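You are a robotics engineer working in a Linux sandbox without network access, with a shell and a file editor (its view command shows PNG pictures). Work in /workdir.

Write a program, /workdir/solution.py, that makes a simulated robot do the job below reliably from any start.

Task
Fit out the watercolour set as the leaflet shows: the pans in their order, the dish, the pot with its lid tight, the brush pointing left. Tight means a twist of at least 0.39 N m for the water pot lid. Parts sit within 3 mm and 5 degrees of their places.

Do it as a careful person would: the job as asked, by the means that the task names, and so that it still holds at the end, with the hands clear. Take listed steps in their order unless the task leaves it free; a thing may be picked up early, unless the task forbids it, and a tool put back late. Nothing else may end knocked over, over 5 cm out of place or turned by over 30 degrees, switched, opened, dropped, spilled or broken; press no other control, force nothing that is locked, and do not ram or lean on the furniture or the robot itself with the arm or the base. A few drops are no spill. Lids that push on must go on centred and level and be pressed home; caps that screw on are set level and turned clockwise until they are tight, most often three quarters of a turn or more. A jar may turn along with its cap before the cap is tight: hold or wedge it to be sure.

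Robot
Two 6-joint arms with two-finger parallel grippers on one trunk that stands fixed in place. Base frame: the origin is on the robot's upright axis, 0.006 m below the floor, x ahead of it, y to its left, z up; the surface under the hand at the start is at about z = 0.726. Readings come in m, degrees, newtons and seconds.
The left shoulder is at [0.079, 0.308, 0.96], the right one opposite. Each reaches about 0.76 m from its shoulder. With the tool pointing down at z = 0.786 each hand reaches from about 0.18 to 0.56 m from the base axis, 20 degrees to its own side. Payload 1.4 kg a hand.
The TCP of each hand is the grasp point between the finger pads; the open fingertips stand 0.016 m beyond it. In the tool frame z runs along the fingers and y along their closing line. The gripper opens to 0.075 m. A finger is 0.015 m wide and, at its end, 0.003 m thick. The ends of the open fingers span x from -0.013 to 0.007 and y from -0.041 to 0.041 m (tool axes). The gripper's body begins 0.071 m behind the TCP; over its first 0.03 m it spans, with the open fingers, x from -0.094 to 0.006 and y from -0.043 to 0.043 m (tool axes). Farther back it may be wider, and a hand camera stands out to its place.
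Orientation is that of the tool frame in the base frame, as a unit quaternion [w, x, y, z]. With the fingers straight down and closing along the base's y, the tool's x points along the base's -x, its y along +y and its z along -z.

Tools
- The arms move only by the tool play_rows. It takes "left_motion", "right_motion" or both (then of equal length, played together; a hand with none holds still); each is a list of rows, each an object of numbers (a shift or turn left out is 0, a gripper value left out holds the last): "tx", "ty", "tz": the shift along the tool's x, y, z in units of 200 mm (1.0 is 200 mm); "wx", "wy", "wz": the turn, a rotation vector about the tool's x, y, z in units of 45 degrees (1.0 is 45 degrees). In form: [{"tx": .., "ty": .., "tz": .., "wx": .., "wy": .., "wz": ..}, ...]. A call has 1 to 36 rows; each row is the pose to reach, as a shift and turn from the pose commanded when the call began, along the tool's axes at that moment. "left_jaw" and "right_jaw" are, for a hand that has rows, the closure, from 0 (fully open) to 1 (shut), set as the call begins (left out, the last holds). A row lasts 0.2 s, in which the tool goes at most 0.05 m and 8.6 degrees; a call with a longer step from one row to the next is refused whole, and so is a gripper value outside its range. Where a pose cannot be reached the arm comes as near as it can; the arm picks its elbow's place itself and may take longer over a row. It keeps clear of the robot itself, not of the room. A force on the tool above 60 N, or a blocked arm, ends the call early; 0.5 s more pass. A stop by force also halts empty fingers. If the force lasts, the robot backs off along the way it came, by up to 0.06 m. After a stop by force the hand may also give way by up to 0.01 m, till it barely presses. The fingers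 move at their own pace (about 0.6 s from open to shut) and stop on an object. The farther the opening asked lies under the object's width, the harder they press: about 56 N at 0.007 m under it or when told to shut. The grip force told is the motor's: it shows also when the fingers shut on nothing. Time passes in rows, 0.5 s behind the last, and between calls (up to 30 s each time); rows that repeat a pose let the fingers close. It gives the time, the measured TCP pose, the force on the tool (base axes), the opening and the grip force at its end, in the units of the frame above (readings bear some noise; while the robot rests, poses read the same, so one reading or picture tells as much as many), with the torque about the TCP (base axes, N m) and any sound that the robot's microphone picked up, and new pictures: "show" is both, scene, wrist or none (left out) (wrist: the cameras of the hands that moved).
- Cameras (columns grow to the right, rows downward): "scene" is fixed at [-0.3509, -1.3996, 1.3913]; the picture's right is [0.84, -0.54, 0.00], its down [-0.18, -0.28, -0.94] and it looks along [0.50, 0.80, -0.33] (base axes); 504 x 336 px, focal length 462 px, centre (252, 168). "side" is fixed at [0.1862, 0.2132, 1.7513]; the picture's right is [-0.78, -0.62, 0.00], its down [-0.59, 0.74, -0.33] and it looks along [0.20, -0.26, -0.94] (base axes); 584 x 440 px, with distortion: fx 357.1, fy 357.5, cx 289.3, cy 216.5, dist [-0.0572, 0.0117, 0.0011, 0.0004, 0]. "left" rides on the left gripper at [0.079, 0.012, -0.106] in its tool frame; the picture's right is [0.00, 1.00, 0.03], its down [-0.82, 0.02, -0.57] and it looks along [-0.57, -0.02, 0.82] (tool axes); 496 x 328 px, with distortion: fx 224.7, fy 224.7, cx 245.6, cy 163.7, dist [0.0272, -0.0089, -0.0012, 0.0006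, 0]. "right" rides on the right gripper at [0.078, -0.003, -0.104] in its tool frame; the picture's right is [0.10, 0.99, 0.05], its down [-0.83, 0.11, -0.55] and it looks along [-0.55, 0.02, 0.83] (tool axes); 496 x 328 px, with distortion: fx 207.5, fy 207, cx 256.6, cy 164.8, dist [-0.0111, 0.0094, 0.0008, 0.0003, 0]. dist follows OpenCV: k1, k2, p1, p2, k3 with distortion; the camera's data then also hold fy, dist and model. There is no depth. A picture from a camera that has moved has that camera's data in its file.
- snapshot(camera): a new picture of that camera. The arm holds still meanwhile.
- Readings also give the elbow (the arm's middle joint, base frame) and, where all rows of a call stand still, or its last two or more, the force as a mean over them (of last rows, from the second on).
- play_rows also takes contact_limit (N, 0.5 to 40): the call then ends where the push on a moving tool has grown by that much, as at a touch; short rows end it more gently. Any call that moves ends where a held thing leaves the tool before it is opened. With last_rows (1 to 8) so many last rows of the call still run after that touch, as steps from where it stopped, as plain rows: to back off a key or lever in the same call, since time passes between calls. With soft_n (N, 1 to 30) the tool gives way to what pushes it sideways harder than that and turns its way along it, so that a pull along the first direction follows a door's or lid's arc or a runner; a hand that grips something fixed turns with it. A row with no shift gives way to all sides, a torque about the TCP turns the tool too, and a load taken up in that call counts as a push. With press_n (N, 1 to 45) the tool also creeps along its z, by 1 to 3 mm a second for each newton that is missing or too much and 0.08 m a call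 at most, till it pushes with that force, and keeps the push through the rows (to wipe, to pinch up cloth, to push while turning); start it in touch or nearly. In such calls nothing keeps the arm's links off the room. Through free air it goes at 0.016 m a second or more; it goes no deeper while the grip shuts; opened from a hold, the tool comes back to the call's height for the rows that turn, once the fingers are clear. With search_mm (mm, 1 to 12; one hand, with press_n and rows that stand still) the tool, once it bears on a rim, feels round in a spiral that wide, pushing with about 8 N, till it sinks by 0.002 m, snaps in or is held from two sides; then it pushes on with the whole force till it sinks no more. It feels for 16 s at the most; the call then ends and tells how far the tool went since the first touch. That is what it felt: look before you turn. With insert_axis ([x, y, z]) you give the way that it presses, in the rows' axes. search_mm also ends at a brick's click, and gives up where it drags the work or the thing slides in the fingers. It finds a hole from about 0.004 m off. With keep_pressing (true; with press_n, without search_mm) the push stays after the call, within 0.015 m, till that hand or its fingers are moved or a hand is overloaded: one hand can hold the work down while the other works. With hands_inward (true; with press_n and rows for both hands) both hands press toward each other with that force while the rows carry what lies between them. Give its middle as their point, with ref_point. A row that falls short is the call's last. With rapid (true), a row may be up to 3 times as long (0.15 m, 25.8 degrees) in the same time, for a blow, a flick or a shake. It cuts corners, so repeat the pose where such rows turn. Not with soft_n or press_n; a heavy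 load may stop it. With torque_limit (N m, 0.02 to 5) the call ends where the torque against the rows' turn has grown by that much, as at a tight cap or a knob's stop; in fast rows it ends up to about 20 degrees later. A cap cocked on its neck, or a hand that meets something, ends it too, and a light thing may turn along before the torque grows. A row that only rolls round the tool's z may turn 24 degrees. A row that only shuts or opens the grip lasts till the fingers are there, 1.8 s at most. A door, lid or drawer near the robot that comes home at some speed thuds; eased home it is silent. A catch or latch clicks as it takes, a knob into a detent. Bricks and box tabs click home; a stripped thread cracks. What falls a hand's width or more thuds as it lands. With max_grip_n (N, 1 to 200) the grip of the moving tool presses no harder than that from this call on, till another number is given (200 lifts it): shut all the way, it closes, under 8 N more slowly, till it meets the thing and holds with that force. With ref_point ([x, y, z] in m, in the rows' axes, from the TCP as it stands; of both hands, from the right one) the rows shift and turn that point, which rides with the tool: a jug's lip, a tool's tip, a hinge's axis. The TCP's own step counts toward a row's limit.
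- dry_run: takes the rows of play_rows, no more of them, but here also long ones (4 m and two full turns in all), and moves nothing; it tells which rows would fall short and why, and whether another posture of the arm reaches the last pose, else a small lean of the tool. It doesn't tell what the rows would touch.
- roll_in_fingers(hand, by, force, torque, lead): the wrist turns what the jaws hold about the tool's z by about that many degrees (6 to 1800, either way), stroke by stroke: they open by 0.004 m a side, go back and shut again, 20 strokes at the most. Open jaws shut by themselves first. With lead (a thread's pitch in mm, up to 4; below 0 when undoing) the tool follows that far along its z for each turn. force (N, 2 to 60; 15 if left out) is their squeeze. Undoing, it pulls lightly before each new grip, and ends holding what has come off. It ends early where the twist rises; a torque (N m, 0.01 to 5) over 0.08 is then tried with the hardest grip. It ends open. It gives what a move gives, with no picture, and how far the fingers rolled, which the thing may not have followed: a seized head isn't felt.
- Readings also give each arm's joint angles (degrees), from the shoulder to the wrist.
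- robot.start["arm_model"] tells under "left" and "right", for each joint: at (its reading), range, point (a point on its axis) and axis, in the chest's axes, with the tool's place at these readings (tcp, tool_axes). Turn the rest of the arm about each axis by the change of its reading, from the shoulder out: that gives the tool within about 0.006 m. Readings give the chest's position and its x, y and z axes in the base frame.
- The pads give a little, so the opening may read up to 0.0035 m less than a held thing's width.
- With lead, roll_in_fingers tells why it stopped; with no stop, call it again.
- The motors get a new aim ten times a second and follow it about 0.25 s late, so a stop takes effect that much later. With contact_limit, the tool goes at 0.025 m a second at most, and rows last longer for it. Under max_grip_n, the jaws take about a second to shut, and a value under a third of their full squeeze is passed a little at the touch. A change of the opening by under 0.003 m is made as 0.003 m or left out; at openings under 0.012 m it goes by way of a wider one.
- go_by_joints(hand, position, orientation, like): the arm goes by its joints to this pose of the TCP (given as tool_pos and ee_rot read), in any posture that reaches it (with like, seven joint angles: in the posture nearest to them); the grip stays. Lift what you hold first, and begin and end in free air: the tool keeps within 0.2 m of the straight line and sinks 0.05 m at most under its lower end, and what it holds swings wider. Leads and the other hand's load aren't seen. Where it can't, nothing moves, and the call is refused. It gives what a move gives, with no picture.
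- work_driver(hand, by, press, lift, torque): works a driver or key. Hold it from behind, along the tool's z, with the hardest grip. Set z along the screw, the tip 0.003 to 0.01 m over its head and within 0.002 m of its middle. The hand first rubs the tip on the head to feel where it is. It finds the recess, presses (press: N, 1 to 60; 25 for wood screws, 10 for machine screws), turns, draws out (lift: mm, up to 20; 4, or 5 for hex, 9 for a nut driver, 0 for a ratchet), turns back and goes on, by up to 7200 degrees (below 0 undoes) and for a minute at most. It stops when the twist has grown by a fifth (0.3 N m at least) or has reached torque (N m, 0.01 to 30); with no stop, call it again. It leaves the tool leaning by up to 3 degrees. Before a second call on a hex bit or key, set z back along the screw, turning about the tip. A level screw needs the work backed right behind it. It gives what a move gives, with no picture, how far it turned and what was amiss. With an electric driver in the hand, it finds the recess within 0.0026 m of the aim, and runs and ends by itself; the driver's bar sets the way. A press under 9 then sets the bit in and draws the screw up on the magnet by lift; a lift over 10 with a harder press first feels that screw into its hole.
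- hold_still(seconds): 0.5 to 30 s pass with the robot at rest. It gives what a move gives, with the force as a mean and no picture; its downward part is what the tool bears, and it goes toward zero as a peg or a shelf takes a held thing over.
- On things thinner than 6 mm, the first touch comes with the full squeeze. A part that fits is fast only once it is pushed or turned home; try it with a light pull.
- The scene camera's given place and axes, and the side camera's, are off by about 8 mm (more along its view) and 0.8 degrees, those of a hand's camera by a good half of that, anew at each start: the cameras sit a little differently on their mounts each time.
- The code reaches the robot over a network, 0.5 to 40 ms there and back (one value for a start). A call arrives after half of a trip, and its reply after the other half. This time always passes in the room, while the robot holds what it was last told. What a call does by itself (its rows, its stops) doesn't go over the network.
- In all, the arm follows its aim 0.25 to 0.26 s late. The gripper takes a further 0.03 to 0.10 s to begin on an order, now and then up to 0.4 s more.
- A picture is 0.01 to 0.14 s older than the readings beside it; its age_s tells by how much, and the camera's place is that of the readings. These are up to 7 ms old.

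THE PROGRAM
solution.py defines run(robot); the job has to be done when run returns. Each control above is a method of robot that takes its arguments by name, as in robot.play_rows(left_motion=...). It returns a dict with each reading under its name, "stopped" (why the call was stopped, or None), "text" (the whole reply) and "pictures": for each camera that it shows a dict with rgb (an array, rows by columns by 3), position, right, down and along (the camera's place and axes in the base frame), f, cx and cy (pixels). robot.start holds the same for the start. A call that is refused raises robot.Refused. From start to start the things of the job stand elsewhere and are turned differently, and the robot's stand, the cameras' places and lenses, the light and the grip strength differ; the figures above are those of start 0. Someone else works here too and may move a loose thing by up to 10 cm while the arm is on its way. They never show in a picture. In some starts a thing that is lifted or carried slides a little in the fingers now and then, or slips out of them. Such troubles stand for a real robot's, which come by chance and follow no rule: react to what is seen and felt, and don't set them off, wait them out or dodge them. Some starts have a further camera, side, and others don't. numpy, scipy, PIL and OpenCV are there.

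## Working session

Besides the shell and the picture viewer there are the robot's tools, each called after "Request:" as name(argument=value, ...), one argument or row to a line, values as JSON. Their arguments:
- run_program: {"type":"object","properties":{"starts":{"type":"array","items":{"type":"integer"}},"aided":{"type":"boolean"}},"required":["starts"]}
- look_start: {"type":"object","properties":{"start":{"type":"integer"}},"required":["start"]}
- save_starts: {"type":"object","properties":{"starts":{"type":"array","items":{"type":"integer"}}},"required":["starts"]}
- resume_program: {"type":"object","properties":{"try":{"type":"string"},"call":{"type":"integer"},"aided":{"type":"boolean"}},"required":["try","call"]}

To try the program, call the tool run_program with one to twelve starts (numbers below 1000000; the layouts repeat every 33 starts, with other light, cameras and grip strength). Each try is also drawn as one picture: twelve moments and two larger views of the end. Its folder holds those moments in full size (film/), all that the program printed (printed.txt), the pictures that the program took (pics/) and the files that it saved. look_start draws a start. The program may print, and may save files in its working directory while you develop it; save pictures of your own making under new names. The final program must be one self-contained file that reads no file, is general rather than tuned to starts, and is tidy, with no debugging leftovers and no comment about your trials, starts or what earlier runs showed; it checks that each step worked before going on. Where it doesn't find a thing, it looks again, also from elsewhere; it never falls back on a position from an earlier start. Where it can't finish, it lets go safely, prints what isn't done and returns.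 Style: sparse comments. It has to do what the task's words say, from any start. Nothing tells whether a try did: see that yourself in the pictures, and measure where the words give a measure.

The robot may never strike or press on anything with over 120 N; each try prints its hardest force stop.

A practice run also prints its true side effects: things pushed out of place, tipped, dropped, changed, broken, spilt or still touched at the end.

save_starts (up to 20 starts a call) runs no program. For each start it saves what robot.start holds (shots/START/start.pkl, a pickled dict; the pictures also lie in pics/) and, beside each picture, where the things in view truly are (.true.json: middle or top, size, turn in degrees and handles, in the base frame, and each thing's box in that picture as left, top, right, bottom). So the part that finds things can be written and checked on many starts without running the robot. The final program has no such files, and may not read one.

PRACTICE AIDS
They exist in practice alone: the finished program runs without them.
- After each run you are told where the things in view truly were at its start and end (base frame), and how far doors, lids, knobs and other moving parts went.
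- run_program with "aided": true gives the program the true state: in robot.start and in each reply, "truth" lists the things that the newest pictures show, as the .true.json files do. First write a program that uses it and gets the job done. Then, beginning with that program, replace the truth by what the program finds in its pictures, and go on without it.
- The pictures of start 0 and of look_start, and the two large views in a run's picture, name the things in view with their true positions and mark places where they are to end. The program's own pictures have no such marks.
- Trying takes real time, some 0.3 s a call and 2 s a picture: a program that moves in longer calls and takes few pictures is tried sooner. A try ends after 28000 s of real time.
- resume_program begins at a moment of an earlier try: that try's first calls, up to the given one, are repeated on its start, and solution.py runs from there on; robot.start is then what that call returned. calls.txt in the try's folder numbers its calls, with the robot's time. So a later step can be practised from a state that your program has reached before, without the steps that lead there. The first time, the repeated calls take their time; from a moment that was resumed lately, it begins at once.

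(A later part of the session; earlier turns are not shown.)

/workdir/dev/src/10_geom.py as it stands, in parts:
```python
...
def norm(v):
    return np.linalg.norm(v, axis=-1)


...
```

Request:
run_program(
  starts=[89,90,91,92,93,94,95],
)

```text
start 89: the program ran to its end; ended at 2846 s after 2166 calls; force stops 0; side effects: none; picture: runs/039_start89/film.png
truly, at the start (base frame, m): walnut paint holder middle [0.528, -0.16, 0.752], turned -95.0 degrees; yellow paint pan middle [0.635, 0.18, 0.741], turned 124.0 degrees; orange paint pan middle [0.546, 0.27, 0.732], turned -56.0 degrees; red paint pan middle [0.483, 0.034, 0.741], turned -16.0 degrees; purple paint pan middle [0.699, 0.107, 0.741], turned -10.0 degrees; blue paint pan middle [0.571, 0.088, 0.741], turned -73.0 degrees; green paint pan middle [0.561, 0.03, 0.741], turned -69.0 degrees; brown paint pan middle [0.622, 0.02, 0.741], turned 139.0 degrees; black paint pan middle [0.475, 0.138, 0.741], turned 41.0 degrees; mixing dish middle [0.461, -0.339, 0.743], turned 11.0 degrees; water pot middle [0.454, -0.454, 0.759], turned 14.0 degrees; red paint brush middle [0.619, -0.384, 0.75], turned -98.0 degrees; water pot lid middle [0.517, -0.413, 0.74], turned 63.0 degrees; watercolour work board middle [0.552, -0.139, 0.737], turned -98.0 degrees
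truly, at the end (base frame, m): walnut paint holder middle [0.526, -0.156, 0.752], turned -93.0 degrees; yellow paint pan middle [0.583, -0.044, 0.757], turned 87.0 degrees; orange paint pan middle [0.581, -0.077, 0.757], turned -93.0 degrees; red paint pan middle [0.579, -0.109, 0.757], turned 87.0 degrees; purple paint pan middle [0.578, -0.142, 0.757], turned 87.0 degrees; blue paint pan middle [0.576, -0.174, 0.757], turned -93.0 degrees; green paint pan middle [0.574, -0.207, 0.757], turned -93.0 degrees; brown paint pan middle [0.573, -0.239, 0.757], turned -93.0 degrees; black paint pan middle [0.571, -0.272, 0.757], turned -93.0 degrees; mixing dish middle [0.511, -0.101, 0.759], turned -68.0 degrees; water pot middle [0.505, -0.209, 0.767], turned -107.0 degrees; red paint brush middle [0.454, -0.172, 0.769], turned -93.0 degrees; water pot lid middle [0.505, -0.209, 0.788], turned -10.0 degrees; small blue t-shirt middle [0.557, -0.616, 0.759], its own corners (two of the hem, then the upper outer ends) [[0.49, -0.605, 0.727], [0.546, -0.613, 0.726], [0.572, -0.713, 0.726], [0.512, -0.526, 0.731]], the middle of its top edge [0.648, -0.634, 0.727], 21% lying open
The set is fitted out.

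start 90: the program ran to its end; ended at 1765 s after 1369 calls; force stops 0; side effects: none; picture: runs/039_start90/film.png
truly, at the start (base frame, m): walnut paint holder middle [0.487, -0.146, 0.737], turned 14.0 degrees; yellow paint pan middle [0.63, 0.079, 0.727], turned -9.0 degrees; orange paint pan middle [0.358, 0.236, 0.718], turned 115.0 degrees; red paint pan middle [0.547, 0.228, 0.727], turned -77.0 degrees; purple paint pan middle [0.376, 0.074, 0.718], turned 135.0 degrees; blue paint pan middle [0.6, 0.185, 0.727], turned -93.0 degrees; green paint pan middle [0.476, 0.142, 0.727], turned 123.0 degrees; brown paint pan middle [0.66, 0.173, 0.727], turned -77.0 degrees; black paint pan middle [0.558, 0.078, 0.727], turned -74.0 degrees; mixing dish middle [0.49, -0.299, 0.728], turned 38.0 degrees; water pot middle [0.405, -0.391, 0.735], turned 162.0 degrees; red paint brush middle [0.668, -0.301, 0.735], turned -91.0 degrees; water pot lid middle [0.536, -0.354, 0.726], turned 66.0 degrees; watercolour work board middle [0.574, -0.079, 0.723], turned -91.0 degrees
truly, at the end (base frame, m): walnut paint holder middle [0.484, -0.145, 0.737], turned 14.0 degrees; yellow paint pan middle [0.367, -0.124, 0.742], turned -166.0 degrees; orange paint pan middle [0.397, -0.116, 0.742], turned 14.0 degrees; red paint pan middle [0.427, -0.109, 0.742], turned 14.0 degrees; purple paint pan middle [0.457, -0.102, 0.742], turned 14.0 degrees; blue paint pan middle [0.487, -0.094, 0.742], turned -167.0 degrees; green paint pan middle [0.517, -0.087, 0.742], turned -166.0 degrees; brown paint pan middle [0.547, -0.079, 0.742], turned -166.0 degrees; black paint pan middle [0.577, -0.072, 0.742], turned 14.0 degrees; mixing dish middle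 [0.438, -0.174, 0.743], turned 43.0 degrees; water pot middle [0.537, -0.149, 0.751], turned 110.0 degrees; red paint brush middle [0.518, -0.206, 0.753], turned 14.0 degrees; water pot lid middle [0.537, -0.149, 0.771], turned -6.0 degrees; small blue t-shirt middle [0.64, -0.55, 0.746], its own corners (two of the hem, then the upper outer ends) [[0.572, -0.548, 0.713], [0.628, -0.548, 0.713], [0.668, -0.644, 0.712], [0.583, -0.467, 0.717]], the middle of its top edge [0.732, -0.556, 0.713], 21% lying open
The set is fitted out.

start 91: the program ran to its end; ended at 1769 s after 1457 calls; force stops 0; side effects: none; picture: runs/039_start91/film.png
truly, at the start (base frame, m): walnut paint holder middle [0.365, 0.07, 0.747], turned -173.0 degrees; yellow paint pan middle [0.525, 0.446, 0.73], turned 142.0 degrees; orange paint pan middle [0.315, 0.32, 0.73], turned -50.0 degrees; red paint pan middle [0.38, 0.249, 0.738], turned 177.0 degrees; purple paint pan middle [0.557, 0.261, 0.738], turned -87.0 degrees; blue paint pan middle [0.406, 0.335, 0.738], turned -41.0 degrees; green paint pan middle [0.5, 0.229, 0.738], turned -178.0 degrees; brown paint pan middle [0.473, 0.308, 0.738], turned -105.0 degrees; black paint pan middle [0.545, 0.359, 0.738], turned 144.0 degrees; mixing dish middle [0.388, -0.159, 0.736], turned 33.0 degrees; water pot middle [0.388, -0.254, 0.746], turned -96.0 degrees; red paint brush middle [0.624, -0.137, 0.746], turned 95.0 degrees; water pot lid middle [0.542, -0.191, 0.738], turned -156.0 degrees; watercolour work board middle [0.507, 0.072, 0.734], turned -85.0 degrees
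truly, at the end (base frame, m): walnut paint holder middle [0.367, 0.075, 0.747], turned -172.0 degrees; yellow paint pan middle [0.48, 0.042, 0.758], turned -172.0 degrees; orange paint pan middle [0.45, 0.038, 0.757], turned 8.0 degrees; red paint pan middle [0.419, 0.033, 0.755], turned -172.0 degrees; purple paint pan middle [0.389, 0.029, 0.753], turned -172.0 degrees; blue paint pan middle [0.358, 0.024, 0.751], turned 8.0 degrees; green paint pan middle [0.328, 0.02, 0.75], turned -172.0 degrees; brown paint pan middle [0.298, 0.015, 0.748], turned -172.0 degrees; black paint pan middle [0.267, 0.011, 0.746], turned -172.0 degrees; mixing dish middle [0.415, 0.098, 0.757], turned -49.0 degrees; water pot middle [0.313, 0.083, 0.758], turned -98.0 degrees; red paint brush middle [0.336, 0.137, 0.763], turned -172.0 degrees; water pot lid middle [0.312, 0.083, 0.779], turned -177.0 degrees; small blue t-shirt middle [0.626, -0.389, 0.757], its own corners (two of the hem, then the upper outer ends) [[0.558, -0.395, 0.725], [0.614, -0.389, 0.724], [0.664, -0.48, 0.724], [0.56, -0.313, 0.729]], the middle of its top edge [0.718, -0.386, 0.725], 21% lying open
The set is fitted out.

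start 92: the program ran to its end; ended at 1539 s after 1114 calls; force stops 0; side effects: none; picture: runs/039_start92/film.png
truly, at the start (base frame, m): walnut paint holder middle [0.408, -0.108, 0.754], turned -3.0 degrees; yellow paint pan middle [0.584, 0.335, 0.736], turned -145.0 degrees; orange paint pan middle [0.333, 0.337, 0.736], turned -117.0 degrees; red paint pan middle [0.627, 0.234, 0.745], turned -119.0 degrees; purple paint pan middle [0.537, 0.138, 0.745], turned -100.0 degrees; blue paint pan middle [0.64, 0.142, 0.745], turned -129.0 degrees; green paint pan middle [0.511, 0.235, 0.745], turned 26.0 degrees; brown paint pan middle [0.431, 0.167, 0.745], turned -7.0 degrees; black paint pan middle [0.471, 0.139, 0.745], turned -130.0 degrees; mixing dish middle [0.467, -0.274, 0.746], turned 169.0 degrees; water pot middle [0.474, -0.37, 0.762], turned -68.0 degrees; red paint brush middle [0.681, -0.263, 0.753], turned 93.0 degrees; water pot lid middle [0.588, -0.293, 0.744], turned -76.0 degrees; watercolour work board middle [0.567, -0.038, 0.74], turned -87.0 degrees
truly, at the end (base frame, m): walnut paint holder middle [0.409, -0.11, 0.754], turned -1.0 degrees; yellow paint pan middle [0.297, -0.056, 0.753], turned 178.0 degrees; orange paint pan middle [0.329, -0.057, 0.755], turned 179.0 degrees; red paint pan middle [0.362, -0.058, 0.756], turned 179.0 degrees; purple paint pan middle [0.394, -0.059, 0.758], turned 178.0 degrees; blue paint pan middle [0.426, -0.06, 0.76], turned 179.0 degrees; green paint pan middle [0.459, -0.06, 0.761], turned -1.0 degrees; brown paint pan middle [0.491, -0.061, 0.763], turned -1.0 degrees; black paint pan middle [0.523, -0.062, 0.765], turned 178.0 degrees; mixing dish middle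 [0.354, -0.126, 0.758], turned 168.0 degrees; water pot middle [0.462, -0.129, 0.771], turned -63.0 degrees; red paint brush middle [0.424, -0.181, 0.772], turned -1.0 degrees; water pot lid middle [0.461, -0.129, 0.792], turned 94.0 degrees; small blue t-shirt middle [0.666, -0.504, 0.763], its own corners (two of the hem, then the upper outer ends) [[0.598, -0.506, 0.73], [0.654, -0.503, 0.73], [0.7, -0.596, 0.73], [0.604, -0.425, 0.734]], the middle of its top edge [0.758, -0.504, 0.73], 21% lying open
The set is fitted out.

start 93: the program ran to its end; ended at 1984 s after 1401 calls; force stops 0; side effects: none; picture: runs/039_start93/film.png
truly, at the start (base frame, m): walnut paint holder middle [0.336, 0.177, 0.735], turned 20.0 degrees; yellow paint pan middle [0.449, 0.586, 0.718], turned 108.0 degrees; orange paint pan middle [0.323, 0.558, 0.718], turned 63.0 degrees; red paint pan middle [0.458, 0.376, 0.727], turned -155.0 degrees; purple paint pan middle [0.321, 0.383, 0.726], turned -66.0 degrees; blue paint pan middle [0.527, 0.494, 0.727], turned -5.0 degrees; green paint pan middle [0.437, 0.443, 0.727], turned 103.0 degrees; brown paint pan middle [0.196, 0.502, 0.718], turned 14.0 degrees; black paint pan middle [0.534, 0.436, 0.727], turned 159.0 degrees; mixing dish middle [0.504, 0.023, 0.729], turned 6.0 degrees; water pot middle [0.512, -0.093, 0.744], turned -34.0 degrees; red paint brush middle [0.652, 0.031, 0.735], turned -75.0 degrees; water pot lid middle [0.604, -0.035, 0.726], turned 91.0 degrees; watercolour work board middle [0.498, 0.225, 0.723], turned -75.0 degrees; small blue t-shirt middle [0.689, -0.211, 0.746], its own corners (two of the hem, then the upper outer ends) [[0.623, -0.227, 0.713], [0.677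, -0.213, 0.713], [0.741, -0.294, 0.713], [0.612, -0.146, 0.717]], the middle of its top edge [0.78, -0.193, 0.713], 21% lying open
truly, at the end (base frame, m): walnut paint holder middle [0.347, 0.172, 0.736], turned 23.0 degrees; yellow paint pan middle [0.225, 0.175, 0.735], turned -157.0 degrees; orange paint pan middle [0.254, 0.188, 0.737], turned 23.0 degrees; red paint pan middle [0.283, 0.2, 0.738], turned -157.0 degrees; purple paint pan middle [0.312, 0.212, 0.74], turned -157.0 degrees; blue paint pan middle [0.341, 0.225, 0.741], turned 23.0 degrees; green paint pan middle [0.371, 0.237, 0.743], turned 23.0 degrees; brown paint pan middle [0.4, 0.249, 0.744], turned 23.0 degrees; black paint pan middle [0.429, 0.262, 0.746], turned -157.0 degrees; mixing dish middle [0.304, 0.136, 0.74], turned 144.0 degrees; water pot middle [0.401, 0.177, 0.753], turned -69.0 degrees; red paint brush middle [0.39, 0.116, 0.754], turned 23.0 degrees; water pot lid middle [0.4, 0.177, 0.774], turned 51.0 degrees; watercolour work board middle [0.498, 0.225, 0.723], turned -75.0 degrees; gift crate middle [0.392, 0.483, 0.575], turned -78.0 degrees
The set is fitted out.

start 94: the program ran to its end; ended at 1719 s after 1351 calls; force stops 0; side effects: none; picture: runs/039_start94/film.png
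truly, at the start (base frame, m): walnut paint holder middle [0.466, 0.119, 0.741], turned 8.0 degrees; yellow paint pan middle [0.469, 0.455, 0.722], turned 128.0 degrees; orange paint pan middle [0.384, 0.443, 0.722], turned 22.0 degrees; red paint pan middle [0.471, 0.271, 0.731], turned -123.0 degrees; purple paint pan middle [0.282, 0.219, 0.722], turned -69.0 degrees; blue paint pan middle [0.551, 0.372, 0.731], turned -127.0 degrees; green paint pan middle [0.458, 0.343, 0.731], turned 110.0 degrees; brown paint pan middle [0.265, 0.281, 0.722], turned 95.0 degrees; black paint pan middle [0.547, 0.278, 0.731], turned -151.0 degrees; mixing dish middle [0.422, -0.173, 0.732], turned 83.0 degrees; water pot middle [0.469, -0.282, 0.739], turned 1.0 degrees; red paint brush middle [0.63, -0.122, 0.739], turned 97.0 degrees; water pot lid middle [0.522, -0.215, 0.73], turned -77.0 degrees; watercolour work board middle [0.505, 0.085, 0.727], turned -83.0 degrees
truly, at the end (base frame, m): walnut paint holder middle [0.466, 0.119, 0.741], turned 8.0 degrees; yellow paint pan middle [0.351, 0.152, 0.746], turned -172.0 degrees; orange paint pan middle [0.382, 0.157, 0.746], turned 8.0 degrees; red paint pan middle [0.412, 0.161, 0.746], turned -172.0 degrees; purple paint pan middle [0.444, 0.165, 0.746], turned 8.0 degrees; blue paint pan middle [0.475, 0.169, 0.746], turned -172.0 degrees; green paint pan middle [0.505, 0.174, 0.746], turned 8.0 degrees; brown paint pan middle [0.536, 0.178, 0.746], turned 8.0 degrees; black paint pan middle [0.567, 0.183, 0.746], turned -172.0 degrees; mixing dish middle [0.416, 0.095, 0.747], turned -120.0 degrees; water pot middle [0.52, 0.11, 0.755], turned 80.0 degrees; red paint brush middle [0.493, 0.055, 0.758], turned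 8.0 degrees; water pot lid middle [0.52, 0.11, 0.775], turned 52.0 degrees; small blue t-shirt middle [0.639, -0.371, 0.75], its own corners (two of the hem, then the upper outer ends) [[0.572, -0.379, 0.717], [0.627, -0.372, 0.717], [0.68, -0.461, 0.716], [0.571, -0.297, 0.721]], the middle of its top edge [0.731, -0.365, 0.717], 21% lying open
The set is fitted out.

start 95: the program ran to its end; ended at 2069 s after 1741 calls; force stops 0; side effects: none; picture: runs/039_start95/film.png
truly, at the start (base frame, m): walnut paint holder middle [0.339, 0.004, 0.747], turned 95.0 degrees; yellow paint pan middle [0.563, 0.224, 0.739], turned -75.0 degrees; orange paint pan middle [0.317, 0.383, 0.73], turned 17.0 degrees; red paint pan middle [0.422, 0.219, 0.739], turned -95.0 degrees; purple paint pan middle [0.398, 0.286, 0.739], turned -4.0 degrees; blue paint pan middle [0.471, 0.256, 0.739], turned -110.0 degrees; green paint pan middle [0.496, 0.195, 0.739], turned -82.0 degrees; brown paint pan middle [0.497, 0.354, 0.739], turned 141.0 degrees; black paint pan middle [0.578, 0.304, 0.739], turned 116.0 degrees; mixing dish middle [0.396, -0.187, 0.74], turned 24.0 degrees; water pot middle [0.408, -0.244, 0.756], turned 126.0 degrees; red paint brush middle [0.589, -0.192, 0.747], turned 89.0 degrees; water pot lid middle [0.538, -0.258, 0.738], turned 118.0 degrees; watercolour work board middle [0.495, 0.035, 0.735], turned -91.0 degrees; small blue t-shirt middle [0.58, -0.423, 0.758], its own corners (two of the hem, then the upper outer ends) [[0.512, -0.423, 0.725], [0.568, -0.422, 0.724], [0.611, -0.516, 0.724], [0.521, -0.342, 0.729]], the middle of its top edge [0.672, -0.427, 0.725], 21% lying open; watercolour leaflet middle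 [0.746, -0.011, 0.851], turned -89.0 degrees
truly, at the end (base frame, m): walnut paint holder middle [0.337, 0.002, 0.747], turned 95.0 degrees; yellow paint pan middle [0.296, -0.111, 0.749], turned -85.0 degrees; orange paint pan middle [0.294, -0.08, 0.749], turned -86.0 degrees; red paint pan middle [0.291, -0.049, 0.749], turned 95.0 degrees; purple paint pan middle [0.289, -0.017, 0.749], turned -85.0 degrees; blue paint pan middle [0.286, 0.014, 0.748], turned 95.0 degrees; green paint pan middle [0.284, 0.045, 0.748], turned -86.0 degrees; brown paint pan middle [0.281, 0.076, 0.748], turned 95.0 degrees; black paint pan middle [0.279, 0.108, 0.748], turned 94.0 degrees; mixing dish middle [0.357, -0.049, 0.755], turned -91.0 degrees; water pot middle [0.348, 0.056, 0.762], turned 136.0 degrees; red paint brush middle [0.401, 0.027, 0.768], turned 94.0 degrees; water pot lid middle [0.347, 0.056, 0.782], turned 11.0 degrees; small blue t-shirt middle [0.58, -0.423, 0.758], its own corners (two of the hem, then the upper outer ends) [[0.512, -0.423, 0.725], [0.568, -0.422, 0.724], [0.611, -0.516, 0.724], [0.521, -0.342, 0.729]], the middle of its top edge [0.672, -0.427, 0.725], 21% lying open
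The set is fitted out.
```

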